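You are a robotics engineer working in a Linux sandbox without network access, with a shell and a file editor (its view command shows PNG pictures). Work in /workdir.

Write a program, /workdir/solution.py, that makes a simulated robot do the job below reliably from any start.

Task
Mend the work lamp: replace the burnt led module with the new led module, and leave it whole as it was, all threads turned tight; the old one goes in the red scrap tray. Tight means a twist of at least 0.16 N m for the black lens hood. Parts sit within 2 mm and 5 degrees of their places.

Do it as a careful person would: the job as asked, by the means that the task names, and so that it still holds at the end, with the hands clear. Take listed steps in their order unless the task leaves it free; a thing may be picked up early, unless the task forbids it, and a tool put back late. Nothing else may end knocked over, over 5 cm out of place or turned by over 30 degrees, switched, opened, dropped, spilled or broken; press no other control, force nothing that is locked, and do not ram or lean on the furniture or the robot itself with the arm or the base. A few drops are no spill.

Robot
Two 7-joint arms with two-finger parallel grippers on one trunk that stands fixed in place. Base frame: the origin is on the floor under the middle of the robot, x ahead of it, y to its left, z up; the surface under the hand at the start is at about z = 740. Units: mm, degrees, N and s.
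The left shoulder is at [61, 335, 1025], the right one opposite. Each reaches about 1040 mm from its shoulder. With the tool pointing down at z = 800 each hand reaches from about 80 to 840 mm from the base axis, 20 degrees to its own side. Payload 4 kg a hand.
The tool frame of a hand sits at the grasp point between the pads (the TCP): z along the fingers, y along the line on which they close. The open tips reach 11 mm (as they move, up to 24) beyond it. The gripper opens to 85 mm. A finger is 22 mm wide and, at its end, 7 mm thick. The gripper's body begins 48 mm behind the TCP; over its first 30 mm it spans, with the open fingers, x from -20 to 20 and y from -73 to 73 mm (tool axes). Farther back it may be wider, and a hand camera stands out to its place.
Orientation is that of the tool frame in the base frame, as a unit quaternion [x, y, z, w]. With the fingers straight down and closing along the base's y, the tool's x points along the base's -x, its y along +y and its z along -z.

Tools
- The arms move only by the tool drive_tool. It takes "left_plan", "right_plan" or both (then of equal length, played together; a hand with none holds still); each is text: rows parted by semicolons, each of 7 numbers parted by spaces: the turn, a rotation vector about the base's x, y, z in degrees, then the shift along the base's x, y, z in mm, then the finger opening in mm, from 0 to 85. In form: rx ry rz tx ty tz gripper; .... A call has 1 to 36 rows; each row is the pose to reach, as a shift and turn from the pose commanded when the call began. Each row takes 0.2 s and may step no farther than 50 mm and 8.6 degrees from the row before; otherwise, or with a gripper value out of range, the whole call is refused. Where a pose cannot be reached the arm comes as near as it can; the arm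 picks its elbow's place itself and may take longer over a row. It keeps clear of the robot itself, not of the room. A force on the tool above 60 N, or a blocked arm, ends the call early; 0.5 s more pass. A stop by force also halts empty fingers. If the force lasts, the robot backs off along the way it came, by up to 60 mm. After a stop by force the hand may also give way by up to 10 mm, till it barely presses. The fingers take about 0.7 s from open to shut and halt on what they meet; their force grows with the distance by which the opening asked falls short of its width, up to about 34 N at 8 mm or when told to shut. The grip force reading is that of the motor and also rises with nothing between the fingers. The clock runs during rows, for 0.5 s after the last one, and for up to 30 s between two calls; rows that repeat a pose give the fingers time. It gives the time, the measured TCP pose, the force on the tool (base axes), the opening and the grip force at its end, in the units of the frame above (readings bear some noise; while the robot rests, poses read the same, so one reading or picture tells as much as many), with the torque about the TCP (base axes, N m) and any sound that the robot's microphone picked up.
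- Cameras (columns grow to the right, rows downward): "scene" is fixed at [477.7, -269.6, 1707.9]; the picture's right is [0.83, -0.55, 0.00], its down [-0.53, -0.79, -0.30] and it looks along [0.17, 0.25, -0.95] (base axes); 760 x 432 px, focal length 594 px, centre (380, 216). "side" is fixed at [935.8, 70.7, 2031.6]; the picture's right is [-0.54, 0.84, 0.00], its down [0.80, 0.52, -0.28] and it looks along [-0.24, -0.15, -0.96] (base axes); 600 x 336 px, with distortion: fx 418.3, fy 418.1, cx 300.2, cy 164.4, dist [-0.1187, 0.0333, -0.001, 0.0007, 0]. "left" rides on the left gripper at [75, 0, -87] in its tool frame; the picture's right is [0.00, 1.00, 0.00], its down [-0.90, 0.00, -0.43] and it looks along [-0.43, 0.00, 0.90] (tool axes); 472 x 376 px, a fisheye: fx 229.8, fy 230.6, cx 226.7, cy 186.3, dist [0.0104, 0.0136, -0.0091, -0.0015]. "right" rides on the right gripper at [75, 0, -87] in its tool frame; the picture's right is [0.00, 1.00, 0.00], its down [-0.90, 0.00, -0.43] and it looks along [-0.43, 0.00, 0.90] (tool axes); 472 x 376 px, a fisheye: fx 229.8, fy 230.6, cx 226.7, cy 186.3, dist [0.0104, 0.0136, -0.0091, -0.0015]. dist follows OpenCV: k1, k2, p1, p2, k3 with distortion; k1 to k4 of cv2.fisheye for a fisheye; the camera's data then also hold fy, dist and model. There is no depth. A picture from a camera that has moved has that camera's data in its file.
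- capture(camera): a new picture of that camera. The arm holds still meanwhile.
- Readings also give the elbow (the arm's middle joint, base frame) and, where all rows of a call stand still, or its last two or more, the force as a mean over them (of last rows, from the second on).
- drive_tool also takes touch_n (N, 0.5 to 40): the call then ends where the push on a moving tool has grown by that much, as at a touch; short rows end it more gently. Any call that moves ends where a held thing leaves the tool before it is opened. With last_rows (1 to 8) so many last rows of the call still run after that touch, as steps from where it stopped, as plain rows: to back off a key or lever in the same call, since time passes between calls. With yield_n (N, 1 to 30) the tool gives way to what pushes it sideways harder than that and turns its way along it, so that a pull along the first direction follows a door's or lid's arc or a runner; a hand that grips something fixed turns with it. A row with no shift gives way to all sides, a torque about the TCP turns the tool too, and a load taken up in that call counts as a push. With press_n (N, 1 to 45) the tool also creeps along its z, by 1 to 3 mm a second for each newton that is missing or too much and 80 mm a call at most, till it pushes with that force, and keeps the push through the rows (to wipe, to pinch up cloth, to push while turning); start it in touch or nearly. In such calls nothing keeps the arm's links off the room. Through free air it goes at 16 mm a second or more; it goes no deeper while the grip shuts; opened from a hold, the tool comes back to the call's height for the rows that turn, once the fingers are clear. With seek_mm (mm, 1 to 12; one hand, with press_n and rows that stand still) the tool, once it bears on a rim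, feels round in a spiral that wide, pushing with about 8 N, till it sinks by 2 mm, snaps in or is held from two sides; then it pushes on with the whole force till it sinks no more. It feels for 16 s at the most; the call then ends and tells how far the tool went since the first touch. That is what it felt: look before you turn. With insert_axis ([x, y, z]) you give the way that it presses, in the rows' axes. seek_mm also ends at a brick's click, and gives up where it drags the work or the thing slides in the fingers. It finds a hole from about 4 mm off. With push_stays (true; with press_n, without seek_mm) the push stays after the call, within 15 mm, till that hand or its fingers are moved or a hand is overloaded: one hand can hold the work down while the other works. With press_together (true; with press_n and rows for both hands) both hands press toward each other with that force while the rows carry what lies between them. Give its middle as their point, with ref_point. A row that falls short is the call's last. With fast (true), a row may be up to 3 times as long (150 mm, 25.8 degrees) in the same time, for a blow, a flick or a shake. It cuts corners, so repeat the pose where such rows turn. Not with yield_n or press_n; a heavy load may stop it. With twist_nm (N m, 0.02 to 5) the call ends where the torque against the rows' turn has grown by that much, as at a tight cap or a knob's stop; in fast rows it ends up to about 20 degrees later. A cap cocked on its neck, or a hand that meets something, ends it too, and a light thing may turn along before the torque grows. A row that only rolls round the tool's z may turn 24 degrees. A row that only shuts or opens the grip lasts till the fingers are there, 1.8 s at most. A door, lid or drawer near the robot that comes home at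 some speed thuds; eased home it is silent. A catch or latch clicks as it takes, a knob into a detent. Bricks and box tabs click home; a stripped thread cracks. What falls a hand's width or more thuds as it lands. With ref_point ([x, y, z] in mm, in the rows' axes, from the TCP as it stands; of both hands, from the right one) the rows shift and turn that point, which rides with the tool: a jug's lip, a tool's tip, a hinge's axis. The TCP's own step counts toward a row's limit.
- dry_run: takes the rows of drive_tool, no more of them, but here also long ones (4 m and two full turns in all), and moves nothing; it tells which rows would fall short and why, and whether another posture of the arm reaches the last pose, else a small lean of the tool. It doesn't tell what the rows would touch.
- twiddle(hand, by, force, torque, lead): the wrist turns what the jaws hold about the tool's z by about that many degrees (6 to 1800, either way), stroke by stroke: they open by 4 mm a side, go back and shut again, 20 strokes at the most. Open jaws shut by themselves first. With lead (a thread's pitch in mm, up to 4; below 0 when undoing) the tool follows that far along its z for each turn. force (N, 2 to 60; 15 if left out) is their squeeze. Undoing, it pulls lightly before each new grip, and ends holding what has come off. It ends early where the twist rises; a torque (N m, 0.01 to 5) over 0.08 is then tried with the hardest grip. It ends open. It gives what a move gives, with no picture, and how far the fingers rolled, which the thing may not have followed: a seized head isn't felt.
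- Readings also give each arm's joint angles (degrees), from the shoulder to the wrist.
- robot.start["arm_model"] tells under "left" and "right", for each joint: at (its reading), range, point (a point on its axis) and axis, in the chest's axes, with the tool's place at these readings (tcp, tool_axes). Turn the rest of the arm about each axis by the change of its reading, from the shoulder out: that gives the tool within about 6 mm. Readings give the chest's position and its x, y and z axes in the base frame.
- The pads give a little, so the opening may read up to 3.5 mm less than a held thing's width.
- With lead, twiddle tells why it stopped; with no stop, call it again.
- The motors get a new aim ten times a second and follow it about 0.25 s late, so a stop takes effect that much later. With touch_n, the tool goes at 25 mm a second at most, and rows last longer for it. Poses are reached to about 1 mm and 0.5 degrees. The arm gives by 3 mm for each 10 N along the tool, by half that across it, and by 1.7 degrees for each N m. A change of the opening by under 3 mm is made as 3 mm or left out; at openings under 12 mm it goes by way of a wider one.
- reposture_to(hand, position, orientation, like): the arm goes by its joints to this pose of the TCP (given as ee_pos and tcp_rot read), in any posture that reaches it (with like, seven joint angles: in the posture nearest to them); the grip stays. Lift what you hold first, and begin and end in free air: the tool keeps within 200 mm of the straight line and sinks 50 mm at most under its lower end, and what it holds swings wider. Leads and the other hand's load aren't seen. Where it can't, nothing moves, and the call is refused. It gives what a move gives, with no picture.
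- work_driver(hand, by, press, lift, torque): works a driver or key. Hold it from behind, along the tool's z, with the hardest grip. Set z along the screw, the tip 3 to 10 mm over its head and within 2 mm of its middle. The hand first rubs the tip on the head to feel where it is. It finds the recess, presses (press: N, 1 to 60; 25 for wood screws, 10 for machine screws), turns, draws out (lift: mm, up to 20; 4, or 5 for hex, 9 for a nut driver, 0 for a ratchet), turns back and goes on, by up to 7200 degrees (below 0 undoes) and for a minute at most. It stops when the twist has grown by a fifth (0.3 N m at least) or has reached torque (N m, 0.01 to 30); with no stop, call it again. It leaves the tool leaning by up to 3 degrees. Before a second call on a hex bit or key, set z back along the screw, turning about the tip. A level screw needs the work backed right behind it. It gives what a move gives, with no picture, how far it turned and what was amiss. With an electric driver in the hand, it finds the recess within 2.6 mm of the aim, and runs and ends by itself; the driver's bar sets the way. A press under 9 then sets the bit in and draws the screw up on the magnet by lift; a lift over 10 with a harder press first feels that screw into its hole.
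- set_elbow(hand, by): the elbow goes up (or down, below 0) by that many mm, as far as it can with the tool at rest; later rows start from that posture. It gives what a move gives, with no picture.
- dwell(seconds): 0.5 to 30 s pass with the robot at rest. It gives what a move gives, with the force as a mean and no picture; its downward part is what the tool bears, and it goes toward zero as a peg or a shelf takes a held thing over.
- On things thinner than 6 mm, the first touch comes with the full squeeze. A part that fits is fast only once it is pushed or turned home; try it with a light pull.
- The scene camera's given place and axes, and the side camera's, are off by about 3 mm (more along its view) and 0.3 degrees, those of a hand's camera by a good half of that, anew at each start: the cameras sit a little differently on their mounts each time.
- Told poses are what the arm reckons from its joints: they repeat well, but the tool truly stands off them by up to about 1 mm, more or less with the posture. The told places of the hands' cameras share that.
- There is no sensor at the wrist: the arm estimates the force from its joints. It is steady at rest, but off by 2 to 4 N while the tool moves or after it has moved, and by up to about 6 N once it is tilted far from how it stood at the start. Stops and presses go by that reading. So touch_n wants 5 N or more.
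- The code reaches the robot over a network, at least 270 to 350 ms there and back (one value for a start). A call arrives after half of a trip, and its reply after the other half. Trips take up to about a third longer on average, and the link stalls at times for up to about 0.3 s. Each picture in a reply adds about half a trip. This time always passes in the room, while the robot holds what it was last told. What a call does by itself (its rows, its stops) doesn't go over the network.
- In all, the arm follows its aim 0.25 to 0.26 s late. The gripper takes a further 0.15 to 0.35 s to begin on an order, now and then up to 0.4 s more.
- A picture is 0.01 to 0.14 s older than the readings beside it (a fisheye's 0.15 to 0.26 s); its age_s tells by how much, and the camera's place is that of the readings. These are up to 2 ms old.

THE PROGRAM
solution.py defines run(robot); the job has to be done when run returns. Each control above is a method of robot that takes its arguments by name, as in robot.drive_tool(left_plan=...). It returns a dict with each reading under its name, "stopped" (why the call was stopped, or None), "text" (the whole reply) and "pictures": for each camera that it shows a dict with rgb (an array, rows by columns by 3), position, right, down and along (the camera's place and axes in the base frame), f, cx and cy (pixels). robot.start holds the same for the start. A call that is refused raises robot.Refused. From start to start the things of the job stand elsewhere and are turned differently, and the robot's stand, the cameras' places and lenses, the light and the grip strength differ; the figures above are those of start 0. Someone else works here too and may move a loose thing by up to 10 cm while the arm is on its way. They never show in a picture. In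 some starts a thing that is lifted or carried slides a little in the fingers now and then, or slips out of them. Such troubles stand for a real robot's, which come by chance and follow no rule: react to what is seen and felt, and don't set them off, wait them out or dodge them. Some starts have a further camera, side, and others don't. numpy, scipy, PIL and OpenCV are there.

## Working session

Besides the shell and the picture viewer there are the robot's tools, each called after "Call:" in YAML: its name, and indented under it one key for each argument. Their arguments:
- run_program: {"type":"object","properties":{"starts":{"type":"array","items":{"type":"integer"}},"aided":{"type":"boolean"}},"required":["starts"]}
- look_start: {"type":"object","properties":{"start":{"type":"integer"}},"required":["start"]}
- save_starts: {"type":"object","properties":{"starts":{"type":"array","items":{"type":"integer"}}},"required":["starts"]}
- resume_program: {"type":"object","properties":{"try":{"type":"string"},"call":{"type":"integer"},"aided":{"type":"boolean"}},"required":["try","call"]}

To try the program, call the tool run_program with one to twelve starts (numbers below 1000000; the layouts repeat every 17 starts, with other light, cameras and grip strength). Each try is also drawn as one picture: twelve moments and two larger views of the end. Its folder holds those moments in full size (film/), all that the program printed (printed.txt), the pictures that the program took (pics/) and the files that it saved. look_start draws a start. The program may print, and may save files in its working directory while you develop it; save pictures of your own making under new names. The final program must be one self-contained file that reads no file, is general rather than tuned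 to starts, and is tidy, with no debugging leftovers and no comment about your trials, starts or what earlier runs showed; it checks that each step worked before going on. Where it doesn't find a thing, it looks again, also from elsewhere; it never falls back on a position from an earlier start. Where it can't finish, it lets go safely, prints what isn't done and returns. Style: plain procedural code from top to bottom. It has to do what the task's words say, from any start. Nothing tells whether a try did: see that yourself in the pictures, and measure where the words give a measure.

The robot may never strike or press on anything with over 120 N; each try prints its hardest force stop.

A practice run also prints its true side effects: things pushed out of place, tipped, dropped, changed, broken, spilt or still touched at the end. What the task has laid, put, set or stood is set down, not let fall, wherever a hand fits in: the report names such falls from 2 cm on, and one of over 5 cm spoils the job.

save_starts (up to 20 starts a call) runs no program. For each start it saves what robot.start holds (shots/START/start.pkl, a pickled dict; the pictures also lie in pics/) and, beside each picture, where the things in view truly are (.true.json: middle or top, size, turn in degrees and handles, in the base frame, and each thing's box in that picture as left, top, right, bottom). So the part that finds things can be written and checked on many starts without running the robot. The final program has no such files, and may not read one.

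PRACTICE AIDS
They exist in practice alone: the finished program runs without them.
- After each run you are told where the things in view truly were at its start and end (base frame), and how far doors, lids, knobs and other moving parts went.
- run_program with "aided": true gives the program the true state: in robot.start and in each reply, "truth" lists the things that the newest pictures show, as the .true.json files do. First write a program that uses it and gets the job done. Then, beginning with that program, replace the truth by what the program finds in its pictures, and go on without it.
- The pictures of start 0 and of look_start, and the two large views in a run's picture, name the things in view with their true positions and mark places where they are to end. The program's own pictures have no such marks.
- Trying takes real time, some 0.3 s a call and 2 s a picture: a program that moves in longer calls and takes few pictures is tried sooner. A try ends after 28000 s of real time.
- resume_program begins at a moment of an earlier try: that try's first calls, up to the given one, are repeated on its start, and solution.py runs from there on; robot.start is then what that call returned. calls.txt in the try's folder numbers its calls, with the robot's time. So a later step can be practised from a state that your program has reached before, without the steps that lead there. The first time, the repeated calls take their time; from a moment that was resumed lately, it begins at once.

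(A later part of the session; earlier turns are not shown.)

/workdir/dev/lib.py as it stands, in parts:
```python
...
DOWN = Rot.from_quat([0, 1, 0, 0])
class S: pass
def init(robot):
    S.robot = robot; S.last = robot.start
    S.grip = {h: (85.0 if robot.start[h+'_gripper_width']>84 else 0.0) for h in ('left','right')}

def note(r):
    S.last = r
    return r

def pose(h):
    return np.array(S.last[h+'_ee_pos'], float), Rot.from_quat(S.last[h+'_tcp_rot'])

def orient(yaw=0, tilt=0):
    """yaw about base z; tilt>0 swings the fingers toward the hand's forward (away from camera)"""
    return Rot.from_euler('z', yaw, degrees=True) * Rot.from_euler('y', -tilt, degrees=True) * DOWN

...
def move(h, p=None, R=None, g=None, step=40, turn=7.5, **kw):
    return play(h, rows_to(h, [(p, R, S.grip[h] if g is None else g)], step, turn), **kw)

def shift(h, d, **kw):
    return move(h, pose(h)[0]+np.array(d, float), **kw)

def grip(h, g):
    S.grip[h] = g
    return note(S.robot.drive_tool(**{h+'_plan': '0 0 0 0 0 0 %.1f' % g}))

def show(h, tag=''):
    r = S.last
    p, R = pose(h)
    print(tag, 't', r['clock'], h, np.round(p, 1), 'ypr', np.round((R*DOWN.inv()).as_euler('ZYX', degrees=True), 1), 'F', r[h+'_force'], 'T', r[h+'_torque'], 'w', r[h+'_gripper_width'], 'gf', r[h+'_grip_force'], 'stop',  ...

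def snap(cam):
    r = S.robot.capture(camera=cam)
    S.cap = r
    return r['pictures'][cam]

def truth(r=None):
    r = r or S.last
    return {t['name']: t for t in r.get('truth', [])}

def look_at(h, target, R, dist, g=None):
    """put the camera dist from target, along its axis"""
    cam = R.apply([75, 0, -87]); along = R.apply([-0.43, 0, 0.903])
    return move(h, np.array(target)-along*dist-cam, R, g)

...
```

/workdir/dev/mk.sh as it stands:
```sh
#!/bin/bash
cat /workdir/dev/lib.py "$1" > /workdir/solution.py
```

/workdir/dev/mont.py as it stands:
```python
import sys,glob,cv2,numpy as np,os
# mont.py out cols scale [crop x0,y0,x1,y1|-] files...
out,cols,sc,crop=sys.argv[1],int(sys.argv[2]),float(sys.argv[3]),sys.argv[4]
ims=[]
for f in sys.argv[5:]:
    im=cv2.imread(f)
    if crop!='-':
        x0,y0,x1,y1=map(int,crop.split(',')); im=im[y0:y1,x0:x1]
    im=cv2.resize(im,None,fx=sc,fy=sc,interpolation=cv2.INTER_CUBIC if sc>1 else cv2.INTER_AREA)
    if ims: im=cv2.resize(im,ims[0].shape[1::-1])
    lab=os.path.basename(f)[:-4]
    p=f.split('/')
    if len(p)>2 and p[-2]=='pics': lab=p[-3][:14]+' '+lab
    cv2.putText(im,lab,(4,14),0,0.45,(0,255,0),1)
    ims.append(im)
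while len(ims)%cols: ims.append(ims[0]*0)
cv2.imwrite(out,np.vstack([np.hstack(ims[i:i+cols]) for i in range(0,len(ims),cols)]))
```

Call:
resume_program:
  try: "005_start12"
  call: 61
  aided: true

```text
start 12: the program ran to its end; ended at 231 s after 39 calls; force stops 0; side effects: hl body is still touched; hl burnt is still touched; picture: runs/006_start12/film.png
truly, at the start (base frame, mm): yellow lamp body middle [501.0, -2.0, 765.0], turned -91.0 degrees; reflector middle [500.0, -36.0, 797.0], turned -91.0 degrees; lens middle [500.0, -36.0, 818.0], turned -91.0 degrees; new led module middle [480.0, -205.0, 750.0], turned -57.0 degrees; black lens hood middle [500.0, -36.0, 801.0], turned -91.0 degrees; burnt led module middle [500.0, -36.0, 788.0], turned -91.0 degrees; scrap tray top [624.0, 236.0, 744.0], turned -115.0 degrees; red scrap tray middle [624.0, 236.0, 754.0], turned -115.0 degrees; work lamp leaflet middle [779.0, -95.0, 873.0], turned -78.0 degrees
truly, at the end (base frame, mm): yellow lamp body middle [502.0, 0.0, 765.0], turned -90.0 degrees; reflector middle [399.0, -290.0, 755.0], turned -91.0 degrees; lens middle [399.0, -290.0, 776.0], turned -91.0 degrees; new led module middle [480.0, -205.0, 750.0], turned -57.0 degrees; black lens hood middle [401.0, -159.0, 758.0], turned 90.0 degrees; burnt led module middle [502.0, -14.0, 830.0], turned -90.0 degrees; scrap tray top [624.0, 236.0, 744.0], turned -115.0 degrees; work lamp leaflet middle [779.0, -95.0, 873.0], turned -78.0 degrees; red scrap tray middle [624.0, 236.0, 754.0], turned -115.0 degrees
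 57.9 gf 31.1 stop None
 t 218.3 left [502.3 -19.9 814.7] ypr [89.6 60.2 -0.5] F [0.5, 3.6, -6.9] T [-0.11, 0.02, -0.37] w 20.0 gf 30.8 stop None
 t 218.3 right [502.2 -48.3 768.7] ypr [ 89.8 -32.2  -0.1] F [0.0, 1.6, 4.2] T [-0.34, 0.0, -0.18] w 57.9 gf 30.5 stop None
 t 219.3 left [502.4 -19.8 815.8] ypr [89.8 60.1 -0.3] F [1.6, 3.9, -8.5] T [0.11, -0.01, -0.32] w 20.0 gf 30.8 stop None
 t 219.3 right [502.1 -48.  769.8] ypr [ 89.7 -32.4  -0.1] F [-0.4, 1.1, 7.0] T [-0.3, 0.06, -0.08] w 57.9 gf 31.0 stop None
 t 220.3 left [502.3 -19.5 817.4] ypr [89.6 60.  -0.5] F [2.1, 4.1, -11.2] T [0.08, 0.12, -0.45] w 20.0 gf 30.7 stop None
 t 220.3 right [502.2 -48.  771.5] ypr [ 89.7 -32.4  -0.2] F [0.2, 0.2, 9.1] T [-0.22, 0.11, -0.12] w 57.9 gf 30.5 stop None
 t 221.3 left [502.5 -19.8 818.1] ypr [89.7 59.9 -0.4] F [1.5, 4.5, -12.3] T [0.15, 0.09, -0.38] w 20.0 gf 30.3 stop None
 t 221.3 right [502.6 -48.2 772.5] ypr [ 89.7 -32.4  -0.2] F [0.3, 0.3, 9.8] T [-0.2, 0.15, -0.16] w 57.9 gf 30.9 stop None
 t 222.3 left [502.1 -19.4 818.6] ypr [89.5 59.9 -0.6] F [2.8, 4.2, -13.4] T [0.17, 0.13, -0.49] w 20.0 gf 30.9 stop None
 t 222.3 right [502.3 -47.7 772.9] ypr [ 89.9 -32.4  -0.2] F [-0.2, -0.1, 10.2] T [-0.05, 0.11, -0.18] w 57.9 gf 30.5 stop None
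 t 223.3 left [502.5 -19.5 819.7] ypr [89.8 59.8 -0.4] F [2.7, 4.2, -16.1] T [0.18, 0.04, -0.33] w 20.0 gf 30.4 stop None
 t 223.3 right [502.6 -47.5 774.1] ypr [ 89.9 -32.6  -0.2] F [-0.8, -0.6, 12.6] T [0.03, 0.1, -0.11] w 57.9 gf 30.7 stop None
 t 224.3 left [502.4 -19.8 821.9] ypr [89.7 59.7 -0.4] F [1.9, 4.3, -15.8] T [0.14, 0.02, -0.25] w 20.0 gf 30.9 stop None
 t 224.3 right [502.7 -47.8 774.3] ypr [ 89.9 -32.6  -0.2] F [-0.1, -0.9, 12.1] T [0.05, 0.1, -0.13] w 57.9 gf 30.7 stop None
 t 225.4 left [502.4 -22.9 829.5] ypr [89.1 60.8 -0.9] F [0.1, 1.0, 2.0] T [-0.13, 0.1, -0.34] w 20.0 gf 30.8 stop None
 t 225.4 right [502.1 -49.8 770. ] ypr [ 89.7 -32.   -0.1] F [2.3, -0.1, -1.4] T [-0.5, 0.12, -0.13] w 57.9 gf 31.1 stop None
 t 226.4 left [502.3 -19.3 829.5] ypr [89.8 60.4 -0.4] F [-0.3, 1.8, 0.9] T [-0.23, 0.05, -0.38] w 20.0 gf 30.3 stop None
 t 226.4 right [501.9 -48.4 766.8] ypr [ 89.7 -32.   -0.1] F [-0.2, -1.1, -2.1] T [-0.14, -0.06, -0.2] w 57.9 gf 30.7 stop None
 t 227.5 left [502.  -19.5 830.4] ypr [89.8 60.4 -0.4] F [0.1, 1.6, 0.7] T [-0.21, 0.09, -0.38] w 20.0 gf 30.7 stop None
 t 227.5 right [502.  -47.9 766.9] ypr [ 89.6 -32.   -0.1] F [-0.4, 0.7, -2.6] T [-0.12, 0.01, -0.16] w 57.9 gf 30.7 stop None
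```

```bash
cd /workdir; P=runs/006_start12/pics; cut -c1-220 runs/006_start12/printed.txt | head -16;  F=($(ls $P/*_{left,right}.png | grep -v 000_ | sort)); echo ${#F[@]}; python3 dev/mont.py dev/m.png 4 0.85 - ${F[@]:0:16}; ls $P | grep -E "scene|side"; tail -8 runs/006_start12/calls.txt; python3 dev/mont.py dev/m2.png 1 2 200,30,700,330 $(ls $P/*scene.png | tail -1)
```

```text
{'name': 'yellow lamp body', 'centre': [503.0, 0.0, 765.0], 'size': [134.0, 58.0, 50.0], 'yaw': -90.0, 'tilt': 0, 'foot_top_z': [740.0, 790.0]}
 t 199.1 right [501.9 -48.1 767.1] ypr [ 89.7 -32.3   0.2] F [-0.1, 1.9, 1.6] T [-0.21, -0.08, -0.2] w 85.1 gf 0.1 stop None
 t 203.6 right [502.6 -48.7 767.4] ypr [ 89.5 -32.2  -0. ] F [2.1, 1.5, 1.5] T [-0.12, 0.14, -0.24] w 57.9 gf 30.6 stop None
 t 207.1 left [501.9  -5.6 837.2] ypr [89.5 60.   0. ] F [0.4, 3.3, 0.8] T [-0.14, 0.15, -0.44] w 34.4 gf 0.1 stop None
 t 210.6 left [502.4 -19.8 812.8] ypr [90.4 60.3  0.4] F [1.0, 3.0, 1.1] T [-0.22, 0.05, -0.52] w 34.4 gf 0.0 stop None
 t 214.1 left [502.  -19.8 813. ] ypr [89.6 60.6 -0.5] F [0.5, 2.3, 1.6] T [-0.22, 0.1, -0.45] w 20.0 gf 31.7 stop None
 t 216.1 left [502.  -19.7 813. ] ypr [89.6 60.5 -0.4] F [0.5, 3.0, 0.1] T [-0.03, 0.12, -0.52] w 20.0 gf 30.6 stop None
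 t 216.1 right [501.7 -48.1 767.2] ypr [ 89.6 -31.9   0. ] F [0.7, 1.7, 1.4] T [-0.57, 0.05, -0.19] w 57.9 gf 30.0 stop None
 t 217.3 left [502.2 -19.7 813.4] ypr [89.7 60.3 -0.4] F [1.1, 3.2, -4.0] T [-0.15, 0.08, -0.47] w 20.0 gf 30.3 stop None
 t 217.3 right [501.8 -48.  767.7] ypr [ 89.6 -32.1   0. ] F [0.1, 1.9, 2.2] T [-0.39, 0.0, -0.19] w 57.9 gf 31.1 stop None
 t 218.3 left [502.3 -19.9 814.7] ypr [89.6 60.2 -0.5] F [0.5, 3.6, -6.9] T [-0.11, 0.02, -0.37] w 20.0 gf 30.8 stop None
 t 218.3 right [502.2 -48.3 768.7] ypr [ 89.8 -32.2  -0.1] F [0.0, 1.6, 4.2] T [-0.34, 0.0, -0.18] w 57.9 gf 30.5 stop None
 t 219.3 left [502.4 -19.8 815.8] ypr [89.8 60.1 -0.3] F [1.6, 3.9, -8.5] T [0.11, -0.01, -0.32] w 20.0 gf 30.8 stop None
 t 219.3 right [502.1 -48.  769.8] ypr [ 89.7 -32.4  -0.1] F [-0.4, 1.1, 7.0] T [-0.3, 0.06, -0.08] w 57.9 gf 31.0 stop None
 t 220.3 left [502.3 -19.5 817.4] ypr [89.6 60.  -0.5] F [2.1, 4.1, -11.2] T [0.08, 0.12, -0.45] w 20.0 gf 30.7 stop None
 t 220.3 right [502.2 -48.  771.5] ypr [ 89.7 -32.4  -0.2] F [0.2, 0.2, 9.1] T [-0.22, 0.11, -0.12] w 57.9 gf 30.5 stop None
15
094_scene.json
094_scene.png
095_side.json
095_side.png
93 225.4 s drive_tool
94 226.4 s drive_tool
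95 227.5 s drive_tool
96 227.8 s capture
97 228.3 s capture
98 230.0 s drive_tool
99 230.3 s capture
100 230.8 s capture
```

View /workdir/dev/m.png

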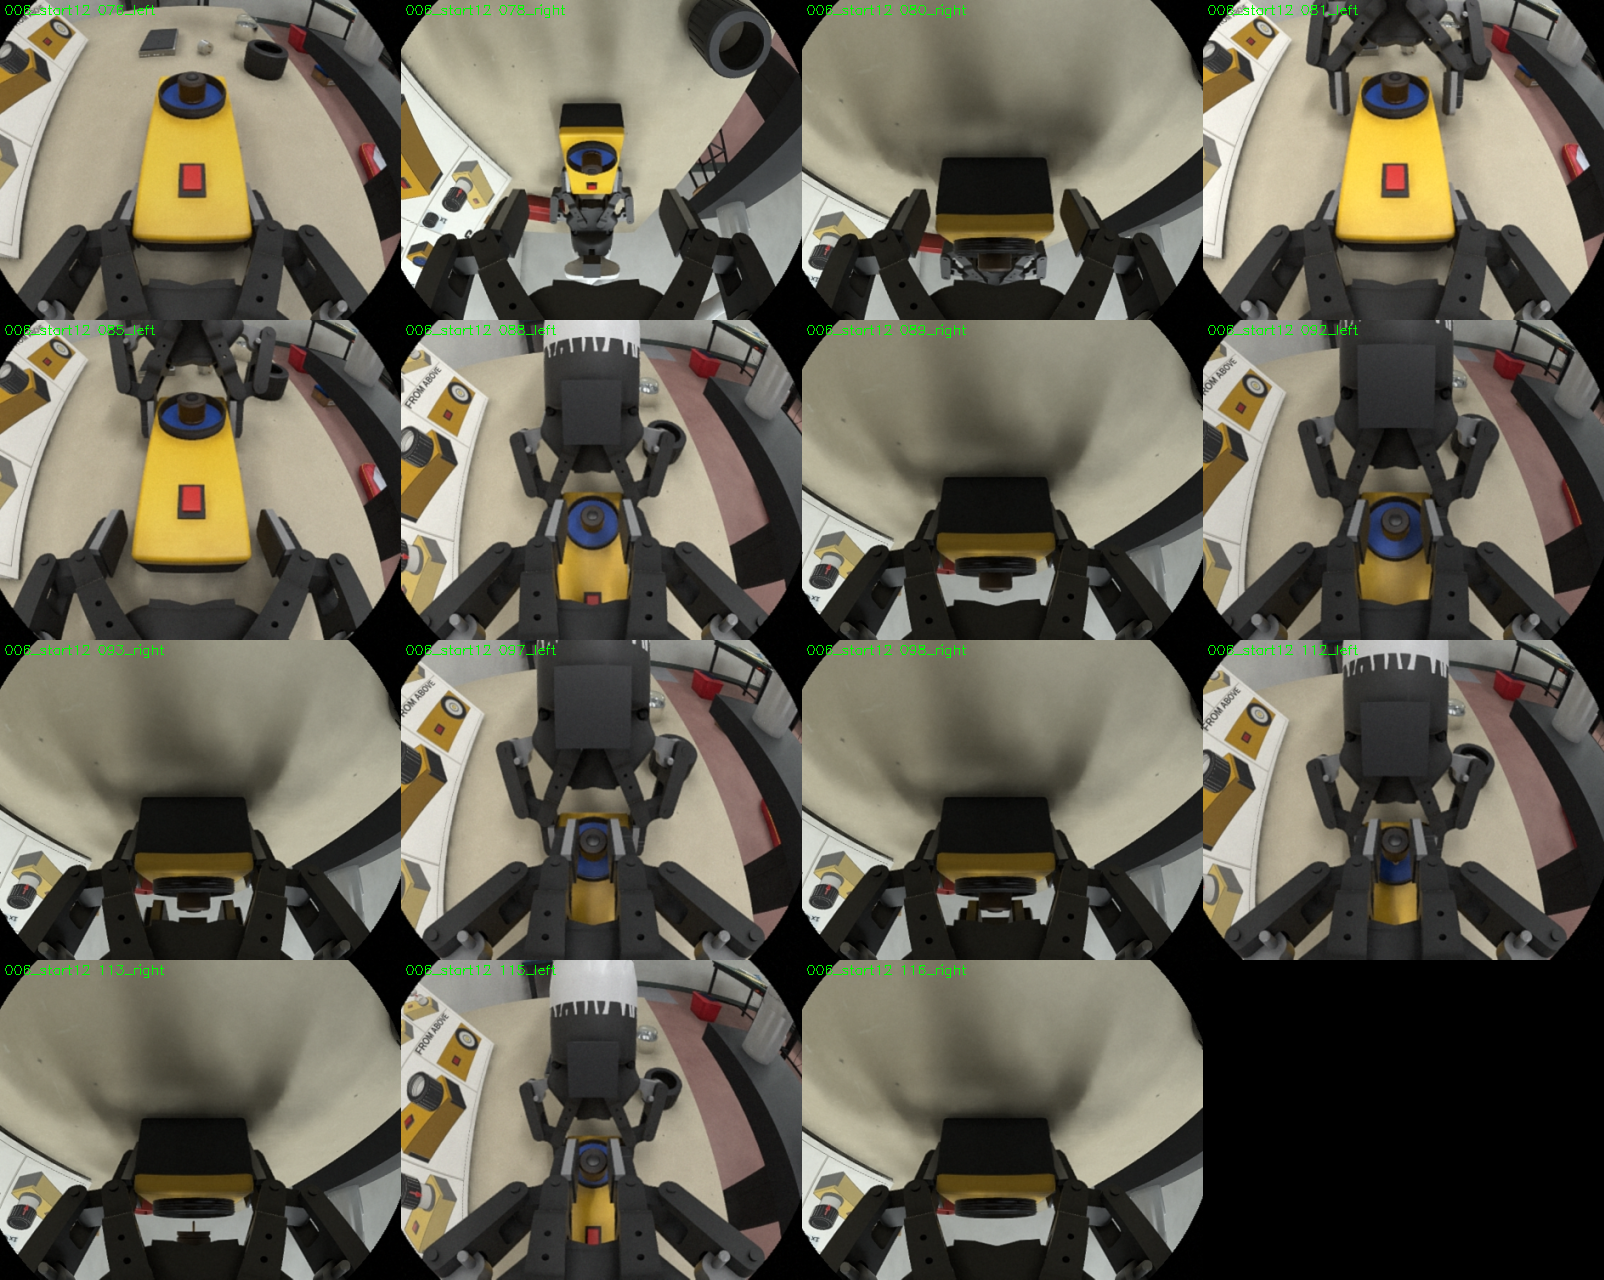

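View /workdir/dev/m2.png

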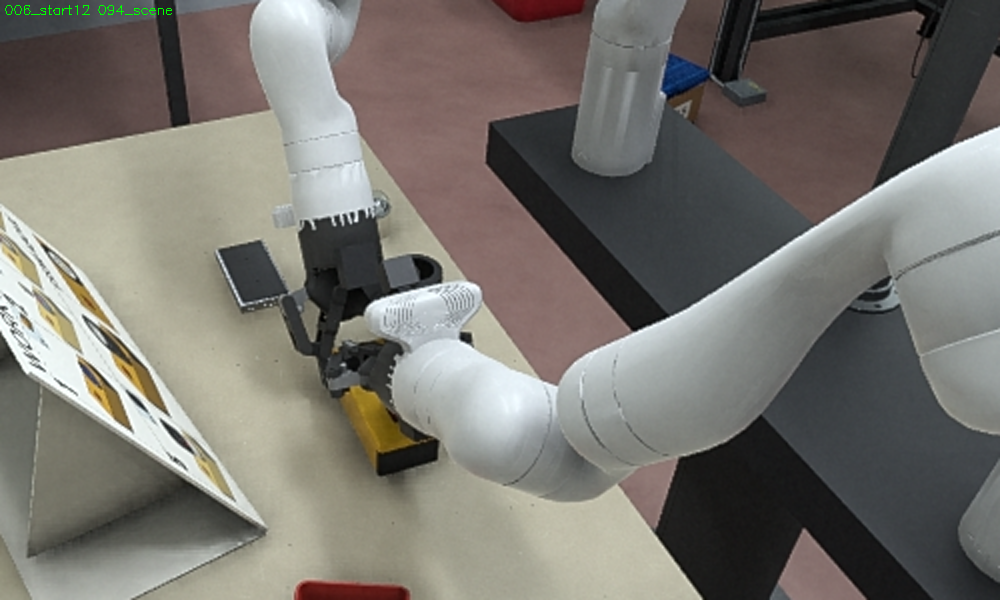

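```bash
cd /workdir; cat > dev/e5.py <<'E'
def run(robot):
    init(robot); S.grip['right'] = 0; S.grip['left'] = 0
    p0 = np.array([502.0, -19.7, 813.0]); R0 = Rot.from_euler('ZYX', [89.6, 60.5, -0.4], degrees=True)*DOWN
    m = np.array([502, -34.5, 790.])
    for dx, dy, dth in [(0,0,0),(0.7,0,0),(1.4,0,0),(2.1,0,0),(3,0,0),(0,1.4,0),(0,2.5,0),(0,0,6),(0,0,12),(0,0,20),(0,0,0)]:
        Q = Rot.from_euler('z', dth, degrees=True)
        p = m+Q.apply(p0-m)+[dx, dy, 0]; R = Q*R0
        for k in range(2): move('left', p+[0, 0, 9], R, step=4)
        a = pose('left')[0]-p
        r = note(robot.drive_tool(left_plan=';'.join(['0 0 0 0 0 0 0']*12), press_n=6, insert_axis=[0, 0, -1]))
        snap('left'); T = truth(S.cap)
        print((dx, dy, dth), 'from', np.round(a, 1), 'to', np.round(pose('left')[0]-p, 1), r['left_force'], r['right_force'], r['stopped'], T.get('burnt led module'), [l for l in r['text'].split('\n') if 'sound' in l or 'heard' in l])
        shift('left', [0, 0, 14], step=3)
E
dev/mk.sh dev/e5.py
```

```text
(no output)
```

Call:
resume_program:
  try: "006_start12"
  call: 95
  aided: true

```text
start 12: the program ran to its end; ended at 316 s after 55 calls; force stops 0; side effects: hl body is still touched; hl burnt is still touched; picture: runs/007_start12/film.png
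truly, at the start (base frame, mm): yellow lamp body middle [501.0, -2.0, 765.0], turned -91.0 degrees; reflector middle [500.0, -36.0, 797.0], turned -91.0 degrees; lens middle [500.0, -36.0, 818.0], turned -91.0 degrees; new led module middle [480.0, -205.0, 750.0], turned -57.0 degrees; black lens hood middle [500.0, -36.0, 801.0], turned -91.0 degrees; burnt led module middle [500.0, -36.0, 788.0], turned -91.0 degrees; scrap tray top [624.0, 236.0, 744.0], turned -115.0 degrees; red scrap tray middle [624.0, 236.0, 754.0], turned -115.0 degrees; work lamp leaflet middle [779.0, -95.0, 873.0], turned -78.0 degrees
truly, at the end (base frame, mm): yellow lamp body middle [502.0, 0.0, 765.0], turned -90.0 degrees; reflector middle [399.0, -290.0, 755.0], turned -91.0 degrees; lens middle [399.0, -290.0, 776.0], turned -91.0 degrees; black lens hood middle [401.0, -159.0, 758.0], turned 90.0 degrees; burnt led module middle [502.0, -35.0, 807.0], turned -93.0 degrees; scrap tray top [624.0, 236.0, 744.0], turned -115.0 degrees; work lamp leaflet middle [779.0, -95.0, 873.0], turned -78.0 degrees; red scrap tray middle [624.0, 236.0, 754.0], turned -115.0 degrees
 [502.0, -35.0, 794.0], 'size': [20.0, 20.0, 25.0], 'yaw': -90.0, 'tilt': 1, 'foot_top_z': [781.0, 807.0]} []
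(0.7, 0, 0) from [0.  0.1 9. ] to [-0.3 -0.6  5.8] [-2.0, 2.1, 6.6] [0.7, 2.0, -2.1] None {'name': 'burnt led module', 'centre': [502.0, -35.0, 794.0], 'size': [20.0, 20.0, 25.0], 'yaw': -90.0, 'tilt': 1, 'foot_top_z': [781.0, 806.0]} []
(1.4, 0, 0) from [0.4 0.8 9.3] to [0.9 0.1 6.2] [1.7, 1.5, 5.9] [1.2, -0.7, -2.9] None {'name': 'burnt led module', 'centre': [504.0, -34.0, 795.0], 'size': [20.0, 20.0, 25.0], 'yaw': -90.0, 'tilt': 0, 'foot_top_z': [782.0, 807.0]} []
(2.1, 0, 0) from [ 0.  -0.3  8.5] to [ 0.3 -0.2  6.4] [-0.3, 2.2, 6.3] [0.0, 0.4, -3.6] None {'name': 'burnt led module', 'centre': [504.0, -34.0, 795.0], 'size': [20.0, 20.0, 25.0], 'yaw': -90.0, 'tilt': 0, 'foot_top_z': [782.0, 807.0]} []
(3, 0, 0) from [-0.1  0.2  8.7] to [ 0.1 -0.5  6.4] [-0.9, 2.9, 6.2] [2.2, 1.2, -4.5] None {'name': 'burnt led module', 'centre': [505.0, -35.0, 795.0], 'size': [20.0, 20.0, 25.0], 'yaw': -90.0, 'tilt': 0, 'foot_top_z': [782.0, 807.0]} []
(0, 1.4, 0) from [ 0.9 -0.2  9.5] to [ 0.7 -0.8  6.3] [-0.1, 2.7, 6.0] [0.7, -0.8, -2.5] None {'name': 'burnt led module', 'centre': [502.0, -34.0, 795.0], 'size': [20.0, 20.0, 25.0], 'yaw': -90.0, 'tilt': 1, 'foot_top_z': [782.0, 807.0]} []
(0, 2.5, 0) from [-0.3 -0.4  9.1] to [ 0.6 -0.7  6.3] [-0.3, 2.9, 5.1] [-1.9, 0.5, -1.9] None {'name': 'burnt led module', 'centre': [502.0, -33.0, 795.0], 'size': [20.0, 20.0, 25.0], 'yaw': -90.0, 'tilt': 1, 'foot_top_z': [782.0, 807.0]} []
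(0, 0, 6) from [-0.3 -0.1  8. ] to [-0.5 -0.9  6.3] [0.9, 1.6, 5.4] [1.4, -0.9, -3.2] None {'name': 'burnt led module', 'centre': [502.0, -36.0, 795.0], 'size': [20.0, 20.0, 25.0], 'yaw': -87.0, 'tilt': 2, 'foot_top_z': [782.0, 808.0]} []
(0, 0, 12) from [-0.1 -0.8  9.2] to [-0.1 -0.3  5.9] [0.8, 2.0, 6.5] [1.2, 0.6, -4.1] None {'name': 'burnt led module', 'centre': [502.0, -35.0, 795.0], 'size': [20.0, 20.0, 25.0], 'yaw': -81.0, 'tilt': 1, 'foot_top_z': [782.0, 807.0]} []
(0, 0, 20) from [ 0.2 -0.1  8.7] to [1.  0.4 6.2] [1.1, 1.1, 5.3] [0.9, 1.7, -4.1] None {'name': 'burnt led module', 'centre': [503.0, -35.0, 795.0], 'size': [20.0, 20.0, 25.0], 'yaw': -74.0, 'tilt': 2, 'foot_top_z': [782.0, 807.0]} []
(0, 0, 0) from [ 0.2 -0.3  9.1] to [-0.3 -0.2  7. ] [-0.3, 2.0, 4.9] [0.6, 0.0, -4.5] None {'name': 'burnt led module', 'centre': [502.0, -35.0, 795.0], 'size': [20.0, 20.0, 25.0], 'yaw': -93.0, 'tilt': 1, 'foot_top_z': [782.0, 808.0]} []
```

```bash
cd /workdir; cat > dev/e6.py <<'E'
def run(robot):
    init(robot); S.grip['right'] = 0; S.grip['left'] = 0
    p0 = np.array([502.0, -19.7, 813.0]); R0 = Rot.from_euler('ZYX', [89.6, 60.5, -0.4], degrees=True)*DOWN
    m = np.array([502, -34.5, 790.])
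    def tr():
        snap('left'); t = truth(S.cap).get('burnt led module'); return t and (t['centre'], t['yaw'], t['tilt'])
    for dx, dy, dth, seek in [(0,0,0,0),(1.2,0,0,0),(2.4,0,0,0),(0,2,0,0),(0,0,8,0),(0,0,16,0),(2.5,0,0,4),(0,2.5,0,4),(1.5,-1.5,8,4),(0,0,16,4),(0,0,0,0)]:
        Q = Rot.from_euler('z', dth, degrees=True)
        p = m+Q.apply(p0-m)+[dx, dy, 0]; R = Q*R0
        for k in range(2): move('left', p+[0, 0, 9], R, step=4)
        a = pose('left')[0]-p; t0 = tr(); c0 = S.last['clock']
        r = note(robot.drive_tool(left_plan=';'.join(['0 0 0 0 0 0 0']*15), press_n=22, insert_axis=[0, 0, -1], **({'seek_mm': seek} if seek else {})))
        print((dx, dy, dth, seek), 'from', np.round(a, 1), 'to', np.round(pose('left')[0]-p, 1), r['left_force'], round(r['clock']-c0), r['stopped'], t0, '->', tr(), r['text'].split('chest axes')[1][50:])
        shift('left', [0, 0, 34], step=3)
E
dev/mk.sh dev/e6.py
```

```text
(no output)
```

Call:
resume_program:
  try: "006_start12"
  call: 95
  aided: true

```text
start 12: the program ran to its end; ended at 402 s after 66 calls; force stops 0; side effects: hl body is still touched; hl burnt is still touched; picture: runs/008_start12/film.png
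truly, at the start (base frame, mm): yellow lamp body middle [501.0, -2.0, 765.0], turned -91.0 degrees; reflector middle [500.0, -36.0, 797.0], turned -91.0 degrees; lens middle [500.0, -36.0, 818.0], turned -91.0 degrees; new led module middle [480.0, -205.0, 750.0], turned -57.0 degrees; black lens hood middle [500.0, -36.0, 801.0], turned -91.0 degrees; burnt led module middle [500.0, -36.0, 788.0], turned -91.0 degrees; scrap tray top [624.0, 236.0, 744.0], turned -115.0 degrees; red scrap tray middle [624.0, 236.0, 754.0], turned -115.0 degrees; work lamp leaflet middle [779.0, -95.0, 873.0], turned -78.0 degrees
truly, at the end (base frame, mm): yellow lamp body middle [502.0, -1.0, 765.0], turned -90.0 degrees; reflector middle [399.0, -290.0, 755.0], turned -91.0 degrees; lens middle [399.0, -290.0, 776.0], turned -91.0 degrees; new led module middle [480.0, -205.0, 750.0], turned -57.0 degrees; black lens hood middle [401.0, -159.0, 758.0], turned 90.0 degrees; burnt led module middle [503.0, -32.0, 815.0], turned 175.0 degrees; scrap tray top [624.0, 236.0, 744.0], turned -115.0 degrees; work lamp leaflet middle [779.0, -95.0, 873.0], turned -78.0 degrees; red scrap tray middle [624.0, 236.0, 754.0], turned -115.0 degrees
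(0, 0, 0, 0) from [-0.2 -1.1  8.5] to [-0.6 -2.4  1.7] [1.1, 2.9, 20.7] 4 None ([502.0, -35.0, 797.0], -90.0, 1) -> ([502.0, -37.0, 792.0], -91.0, 11) 03, 0.0001, 1.0]]
(1.2, 0, 0, 0) from [-0.2  0.1  8.8] to [-0.3 -2.   4.4] [-2.3, 5.5, 20.1] 4 None ([503.0, -34.0, 799.0], -90.0, 9) -> ([503.0, -36.0, 795.0], -90.0, 14) 0.0, 1.0]]
(2.4, 0, 0, 0) from [-0.1 -0.8  9.1] to [-0.2 -1.6  4.1] [-0.7, 3.7, 22.0] 4 None ([504.0, -34.0, 800.0], -90.0, 16) -> ([504.0, -36.0, 795.0], -90.0, 18) 0.0, 1.0]]
(0, 2, 0, 0) from [0.3 0.4 9.3] to [-0.3 -3.5  1.7] [0.3, -1.7, 20.4] 4 None ([502.0, -31.0, 800.0], -90.0, 20) -> ([502.0, -36.0, 795.0], -90.0, 37) 2, -0.0001, 1.0]]
(0, 0, 8, 0) from [0.3 0.4 8.9] to [-0.  -3.  -0.2] [-1.1, 0.7, 22.1] 4 None ([502.0, -34.0, 802.0], -82.0, 39) -> ([502.0, -38.0, 794.0], -82.0, 53) 2, -0.0001, 1.0]]
(0, 0, 16, 0) from [ 0.3 -0.1  9.4] to [-0.3 -0.6 -0.4] [-0.1, 5.3, 23.2] 4 None ([502.0, -35.0, 802.0], -73.0, 53) -> ([502.0, -36.0, 794.0], -73.0, 53) 0.0, 1.0]]
(2.5, 0, 0, 4) from [-0.4  0.2  8.6] to [-0.5  0.3 -2. ] [-1.3, -0.4, 9.4] 18 None ([504.0, -34.0, 803.0], -90.0, 54) -> ([504.0, -34.0, 794.0], -110.0, 62) 0]]
(0, 2.5, 0, 4) from [0.  0.  9.5] to [-2.7 -2.7 -4.3] [5.3, 0.7, 7.4] 18 None ([502.0, -32.0, 804.0], -109.0, 63) -> ([499.0, -34.0, 792.0], -179.0, 90) 001, 1.0]]
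(1.5, -1.5, 8, 4) from [-0.2  0.3  8.6] to [-0.2 -0.3 -6.2] [-1.9, 2.1, 8.3] 19 None ([503.0, -35.0, 805.0], -172.0, 90) -> ([503.0, -35.0, 792.0], -174.0, 90) 0]]
(0, 0, 16, 4) from [-0.1 -0.7  8.9] to [ 0.1 -0.1 -7.6] [2.2, -0.1, 8.6] 19 None ([501.0, -34.0, 807.0], -167.0, 91) -> ([501.0, -33.0, 792.0], -165.0, 90) 0]]
(0, 0, 0, 0) from [0.7 0.3 8.2] to [ 0.5 -0.2 -8.5] [-1.6, 5.4, 21.1] 4 None ([503.0, -33.0, 807.0], 177.0, 91) -> ([502.0, -33.0, 792.0], 180.0, 90) 03, 0.0001, 1.0]]
```

```bash
cd /workdir; cat $(ls -d runs/* | tail -1)/printed.txt
```

```text
(0, 0, 0, 0) from [-0.2 -1.1  8.5] to [-0.6 -2.4  1.7] [1.1, 2.9, 20.7] 4 None ([502.0, -35.0, 797.0], -90.0, 1) -> ([502.0, -37.0, 792.0], -91.0, 11) 03, 0.0001, 1.0]]
(1.2, 0, 0, 0) from [-0.2  0.1  8.8] to [-0.3 -2.   4.4] [-2.3, 5.5, 20.1] 4 None ([503.0, -34.0, 799.0], -90.0, 9) -> ([503.0, -36.0, 795.0], -90.0, 14) 0.0, 1.0]]
(2.4, 0, 0, 0) from [-0.1 -0.8  9.1] to [-0.2 -1.6  4.1] [-0.7, 3.7, 22.0] 4 None ([504.0, -34.0, 800.0], -90.0, 16) -> ([504.0, -36.0, 795.0], -90.0, 18) 0.0, 1.0]]
(0, 2, 0, 0) from [0.3 0.4 9.3] to [-0.3 -3.5  1.7] [0.3, -1.7, 20.4] 4 None ([502.0, -31.0, 800.0], -90.0, 20) -> ([502.0, -36.0, 795.0], -90.0, 37) 2, -0.0001, 1.0]]
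(0, 0, 8, 0) from [0.3 0.4 8.9] to [-0.  -3.  -0.2] [-1.1, 0.7, 22.1] 4 None ([502.0, -34.0, 802.0], -82.0, 39) -> ([502.0, -38.0, 794.0], -82.0, 53) 2, -0.0001, 1.0]]
(0, 0, 16, 0) from [ 0.3 -0.1  9.4] to [-0.3 -0.6 -0.4] [-0.1, 5.3, 23.2] 4 None ([502.0, -35.0, 802.0], -73.0, 53) -> ([502.0, -36.0, 794.0], -73.0, 53) 0.0, 1.0]]
(2.5, 0, 0, 4) from [-0.4  0.2  8.6] to [-0.5  0.3 -2. ] [-1.3, -0.4, 9.4] 18 None ([504.0, -34.0, 803.0], -90.0, 54) -> ([504.0, -34.0, 794.0], -110.0, 62) 0]]
(0, 2.5, 0, 4) from [0.  0.  9.5] to [-2.7 -2.7 -4.3] [5.3, 0.7, 7.4] 18 None ([502.0, -32.0, 804.0], -109.0, 63) -> ([499.0, -34.0, 792.0], -179.0, 90) 001, 1.0]]
(1.5, -1.5, 8, 4) from [-0.2  0.3  8.6] to [-0.2 -0.3 -6.2] [-1.9, 2.1, 8.3] 19 None ([503.0, -35.0, 805.0], -172.0, 90) -> ([503.0, -35.0, 792.0], -174.0, 90) 0]]
(0, 0, 16, 4) from [-0.1 -0.7  8.9] to [ 0.1 -0.1 -7.6] [2.2, -0.1, 8.6] 19 None ([501.0, -34.0, 807.0], -167.0, 91) -> ([501.0, -33.0, 792.0], -165.0, 90) 0]]
(0, 0, 0, 0) from [0.7 0.3 8.2] to [ 0.5 -0.2 -8.5] [-1.6, 5.4, 21.1] 4 None ([503.0, -33.0, 807.0], 177.0, 91) -> ([502.0, -33.0, 792.0], 180.0, 90) 03, 0.0001, 1.0]]
```

```bash
cd /workdir; cat > dev/e7.py <<'E'
def run(robot):
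    init(robot); S.grip['right'] = 0; S.grip['left'] = 0
    shift('left', [0, 30, 50])
    tray = np.array([624, 236, 0.])
    move('left', [560, 120, 900]); move('left', None, orient(90, 10)); move('left', tray+[0, 0, 830]); show('left'); snap('left')
    shift('left', [0, 0, -45]); shift('left', [0, 0, -30], step=4, touch_n=6); show('left'); snap('left')
    grip('left', 36); snap('left'); shift('left', [0, 0, 80]); snap('left')
    grip('right', 85); shift('right', [0, -40, 100]); 
    s = np.array([502, -34.5, 782])
    for R, dist in ((orient(90, 0), 130), (orient(90, 0), 110),):
        look_at('right', s+[0, 0, 25], R, dist); show('right'); snap('right'); print(truth(S.cap))
    move('right', [502, -34.5, 812], orient(90), g=20); snap('right')
    move('right', [502, -34.5, 850], orient(90), g=85)
    move('right', [545, -225, 850], orient(90)); snap('right')
    move('right', [545, -225, 785], orient(90)); snap('right')
    move('right', [480, -205, 840], orient(90)); move('right', [480, -205, 840], orient(123)); snap('right')
    move('right', [480, -205, 770], orient(123), g=50); snap('right')
E
dev/mk.sh dev/e7.py
```

```text
(no output)
```

Call:
resume_program:
  try: "006_start12"
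  call: 95
  aided: true

```text
start 12: the program ran to its end; ended at 267 s after 30 calls; force stops 0; side effects: none; picture: runs/009_start12/film.png
truly, at the start (base frame, mm): yellow lamp body middle [501.0, -2.0, 765.0], turned -91.0 degrees; reflector middle [500.0, -36.0, 797.0], turned -91.0 degrees; lens middle [500.0, -36.0, 818.0], turned -91.0 degrees; new led module middle [480.0, -205.0, 750.0], turned -57.0 degrees; black lens hood middle [500.0, -36.0, 801.0], turned -91.0 degrees; burnt led module middle [500.0, -36.0, 788.0], turned -91.0 degrees; scrap tray top [624.0, 236.0, 744.0], turned -115.0 degrees; red scrap tray middle [624.0, 236.0, 754.0], turned -115.0 degrees; work lamp leaflet middle [779.0, -95.0, 873.0], turned -78.0 degrees
truly, at the end (base frame, mm): yellow lamp body middle [502.0, 0.0, 765.0], turned -90.0 degrees; reflector middle [399.0, -290.0, 755.0], turned -91.0 degrees; lens middle [399.0, -290.0, 776.0], turned -91.0 degrees; new led module middle [487.0, -274.0, 750.0], turned -52.0 degrees; black lens hood middle [401.0, -159.0, 758.0], turned 90.0 degrees; burnt led module middle [623.0, 253.0, 754.0], turned 1.0 degrees; scrap tray top [624.0, 236.0, 744.0], turned -115.0 degrees; red scrap tray middle [624.0, 236.0, 754.0], turned -115.0 degrees; work lamp leaflet middle [779.0, -95.0, 873.0], turned -78.0 degrees; returns carton middle [915.0, 420.0, 795.0], turned -84.0 degrees
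op_z': [740.0, 760.0]}, 'black lens hood': {'name': 'black lens hood', 'centre': [401.0, -159.0, 758.0], 'size': [58.0, 58.0, 37.0], 'yaw': 90.0, 'tilt': 0, 'foot_top_z': [740.0, 777.0]}, 'burnt led module': {'name': 'burnt led module', 'centre': [623.0, 253.0, 754.0], 'size': [20.0, 20.0, 25.0], 'yaw': 1.0, 'tilt': 90, 'foot_top_z': [743.0, 765.0]}, 'scrap tray': {'name': 'scrap tray', 'top': [624.0, 236.0, 744.0], 'size': [108.0, 78.0], 'yaw': -115.0}, 'red scrap tray': {'name': 'red scrap tray', 'centre': [624.0, 236.0, 754.0], 'size': [120.0, 90.0, 28.0], 'yaw': -115.0, 'tilt': 0, 'foot_top_z': [740.0, 768.0]}, 'work lamp leaflet': {'name': 'work lamp leaflet', 'centre': [779.0, -95.0, 873.0], 'size': [420.0, 193.0, 265.0], 'yaw': -78.0, 'tilt': 0, 'foot_top_z': [740.0, 1005.0]}, 'returns carton': {'name': 'returns carton', 'centre': [915.0, 420.0, 795.0], 'size': [220.0, 150.0, 110.0], 'yaw': -84.0, 'tilt': 0, 'foot_top_z': [740.0, 850.0]}}
 t 251.9 right [501.9  -6.6 819.4] ypr [90.3  0.4 -0.2] F [2.2, -0.6, 0.9] T [0.23, 0.25, -0.07] w 85.1 gf 0.0 stop None
{'yellow lamp body': {'name': 'yellow lamp body', 'centre': [502.0, 0.0, 765.0], 'size': [134.0, 58.0, 50.0], 'yaw': -90.0, 'tilt': 0, 'foot_top_z': [740.0, 790.0]}, 'reflector': {'name': 'reflector', 'centre': [399.0, -290.0, 755.0], 'size': [44.0, 44.0, 30.0], 'yaw': -91.0, 'tilt': 0, 'foot_top_z': [740.0, 770.0]}, 'new led module': {'name': 'new led module', 'centre': [480.0, -205.0, 750.0], 'size': [20.0, 20.0, 25.0], 'yaw': -57.0, 'tilt': 90, 'foot_top_z': [740.0, 760.0]}, 'black lens hood': {'name': 'black lens hood', 'centre': [401.0, -159.0, 758.0], 'size': [58.0, 58.0, 37.0], 'yaw': 90.0, 'tilt': 0, 'foot_top_z': [740.0, 777.0]}, 'burnt led module': {'name': 'burnt led module', 'centre': [623.0, 253.0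, 754.0], 'size': [20.0, 20.0, 25.0], 'yaw': 1.0, 'tilt': 90, 'foot_top_z': [743.0, 765.0]}, 'scrap tray': {'name': 'scrap tray', 'top': [624.0, 236.0, 744.0], 'size': [108.0, 78.0], 'yaw': -115.0}, 'red scrap tray': {'name': 'red scrap tray', 'centre': [624.0, 236.0, 754.0], 'size': [120.0, 90.0, 28.0], 'yaw': -115.0, 'tilt': 0, 'foot_top_z': [740.0, 768.0]}, 'work lamp leaflet': {'name': 'work lamp leaflet', 'centre': [779.0, -95.0, 873.0], 'size': [420.0, 193.0, 265.0], 'yaw': -78.0, 'tilt': 0, 'foot_top_z': [740.0, 1005.0]}, 'returns carton': {'name': 'returns carton', 'centre': [915.0, 420.0, 795.0], 'size': [220.0, 150.0, 110.0], 'yaw': -84.0, 'tilt': 0, 'foot_top_z': [740.0, 850.0]}}
```

```bash
cd /workdir; D=$(ls -d runs/* | tail -1); P=$D/pics; cut -c1-200 $D/printed.txt; F=($(ls $P/*_{left,right}.png | grep -v 000_ | sort)); python3 dev/mont.py dev/m.png 4 0.85 - ${F[@]:0:16}; python3 dev/mont.py dev/m2.png 3 3.5 160,130,300,280 ${F[@]:4:9}; tail -12 $D/calls.txt
```

```text
 t 235.7 left [624.  236.7 829.2] ypr [ 90.3 -10.1  -0.1] F [1.1, -0.1, 0.9] T [0.0, 0.06, -0.22] w 20.0 gf 30.5 stop None
  stopped left stopped in row 5 (left hand): the force on the tool changed by as much as was asked; the commanded pose now lies on the row's line, as far along as the tool got
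 t 239.2 left [624.8 236.2 776.8] ypr [ 90.3 -10.1  -0.1] F [0.7, -0.2, 1.9] T [-0.14, -0.02, -0.09] w 20.0 gf 30.7 stop stopped in row 5 (left hand): the force on the tool changed by as much as was a
 t 250.5 right [501.9 -15.8 838.6] ypr [89.8 -0.5  0. ] F [0.2, -0.1, 1.5] T [0.05, 0.03, -0.08] w 85.1 gf 0.1 stop None
{'yellow lamp body': {'name': 'yellow lamp body', 'centre': [502.0, 0.0, 765.0], 'size': [134.0, 58.0, 50.0], 'yaw': -90.0, 'tilt': 0, 'foot_top_z': [740.0, 790.0]}, 'reflector': {'name': 'reflector',
 t 251.9 right [501.9  -6.6 819.4] ypr [90.3  0.4 -0.2] F [2.2, -0.6, 0.9] T [0.23, 0.25, -0.07] w 85.1 gf 0.0 stop None
{'yellow lamp body': {'name': 'yellow lamp body', 'centre': [502.0, 0.0, 765.0], 'size': [134.0, 58.0, 50.0], 'yaw': -90.0, 'tilt': 0, 'foot_top_z': [740.0, 790.0]}, 'reflector': {'name': 'reflector',
114 254.1 s drive_tool
115 254.4 s capture
116 256.1 s drive_tool
117 258.7 s drive_tool
118 259.1 s capture
119 261.1 s drive_tool
120 261.4 s capture
121 263.2 s drive_tool
122 265.0 s drive_tool
123 265.3 s capture
124 266.7 s drive_tool
125 267.0 s capture
```

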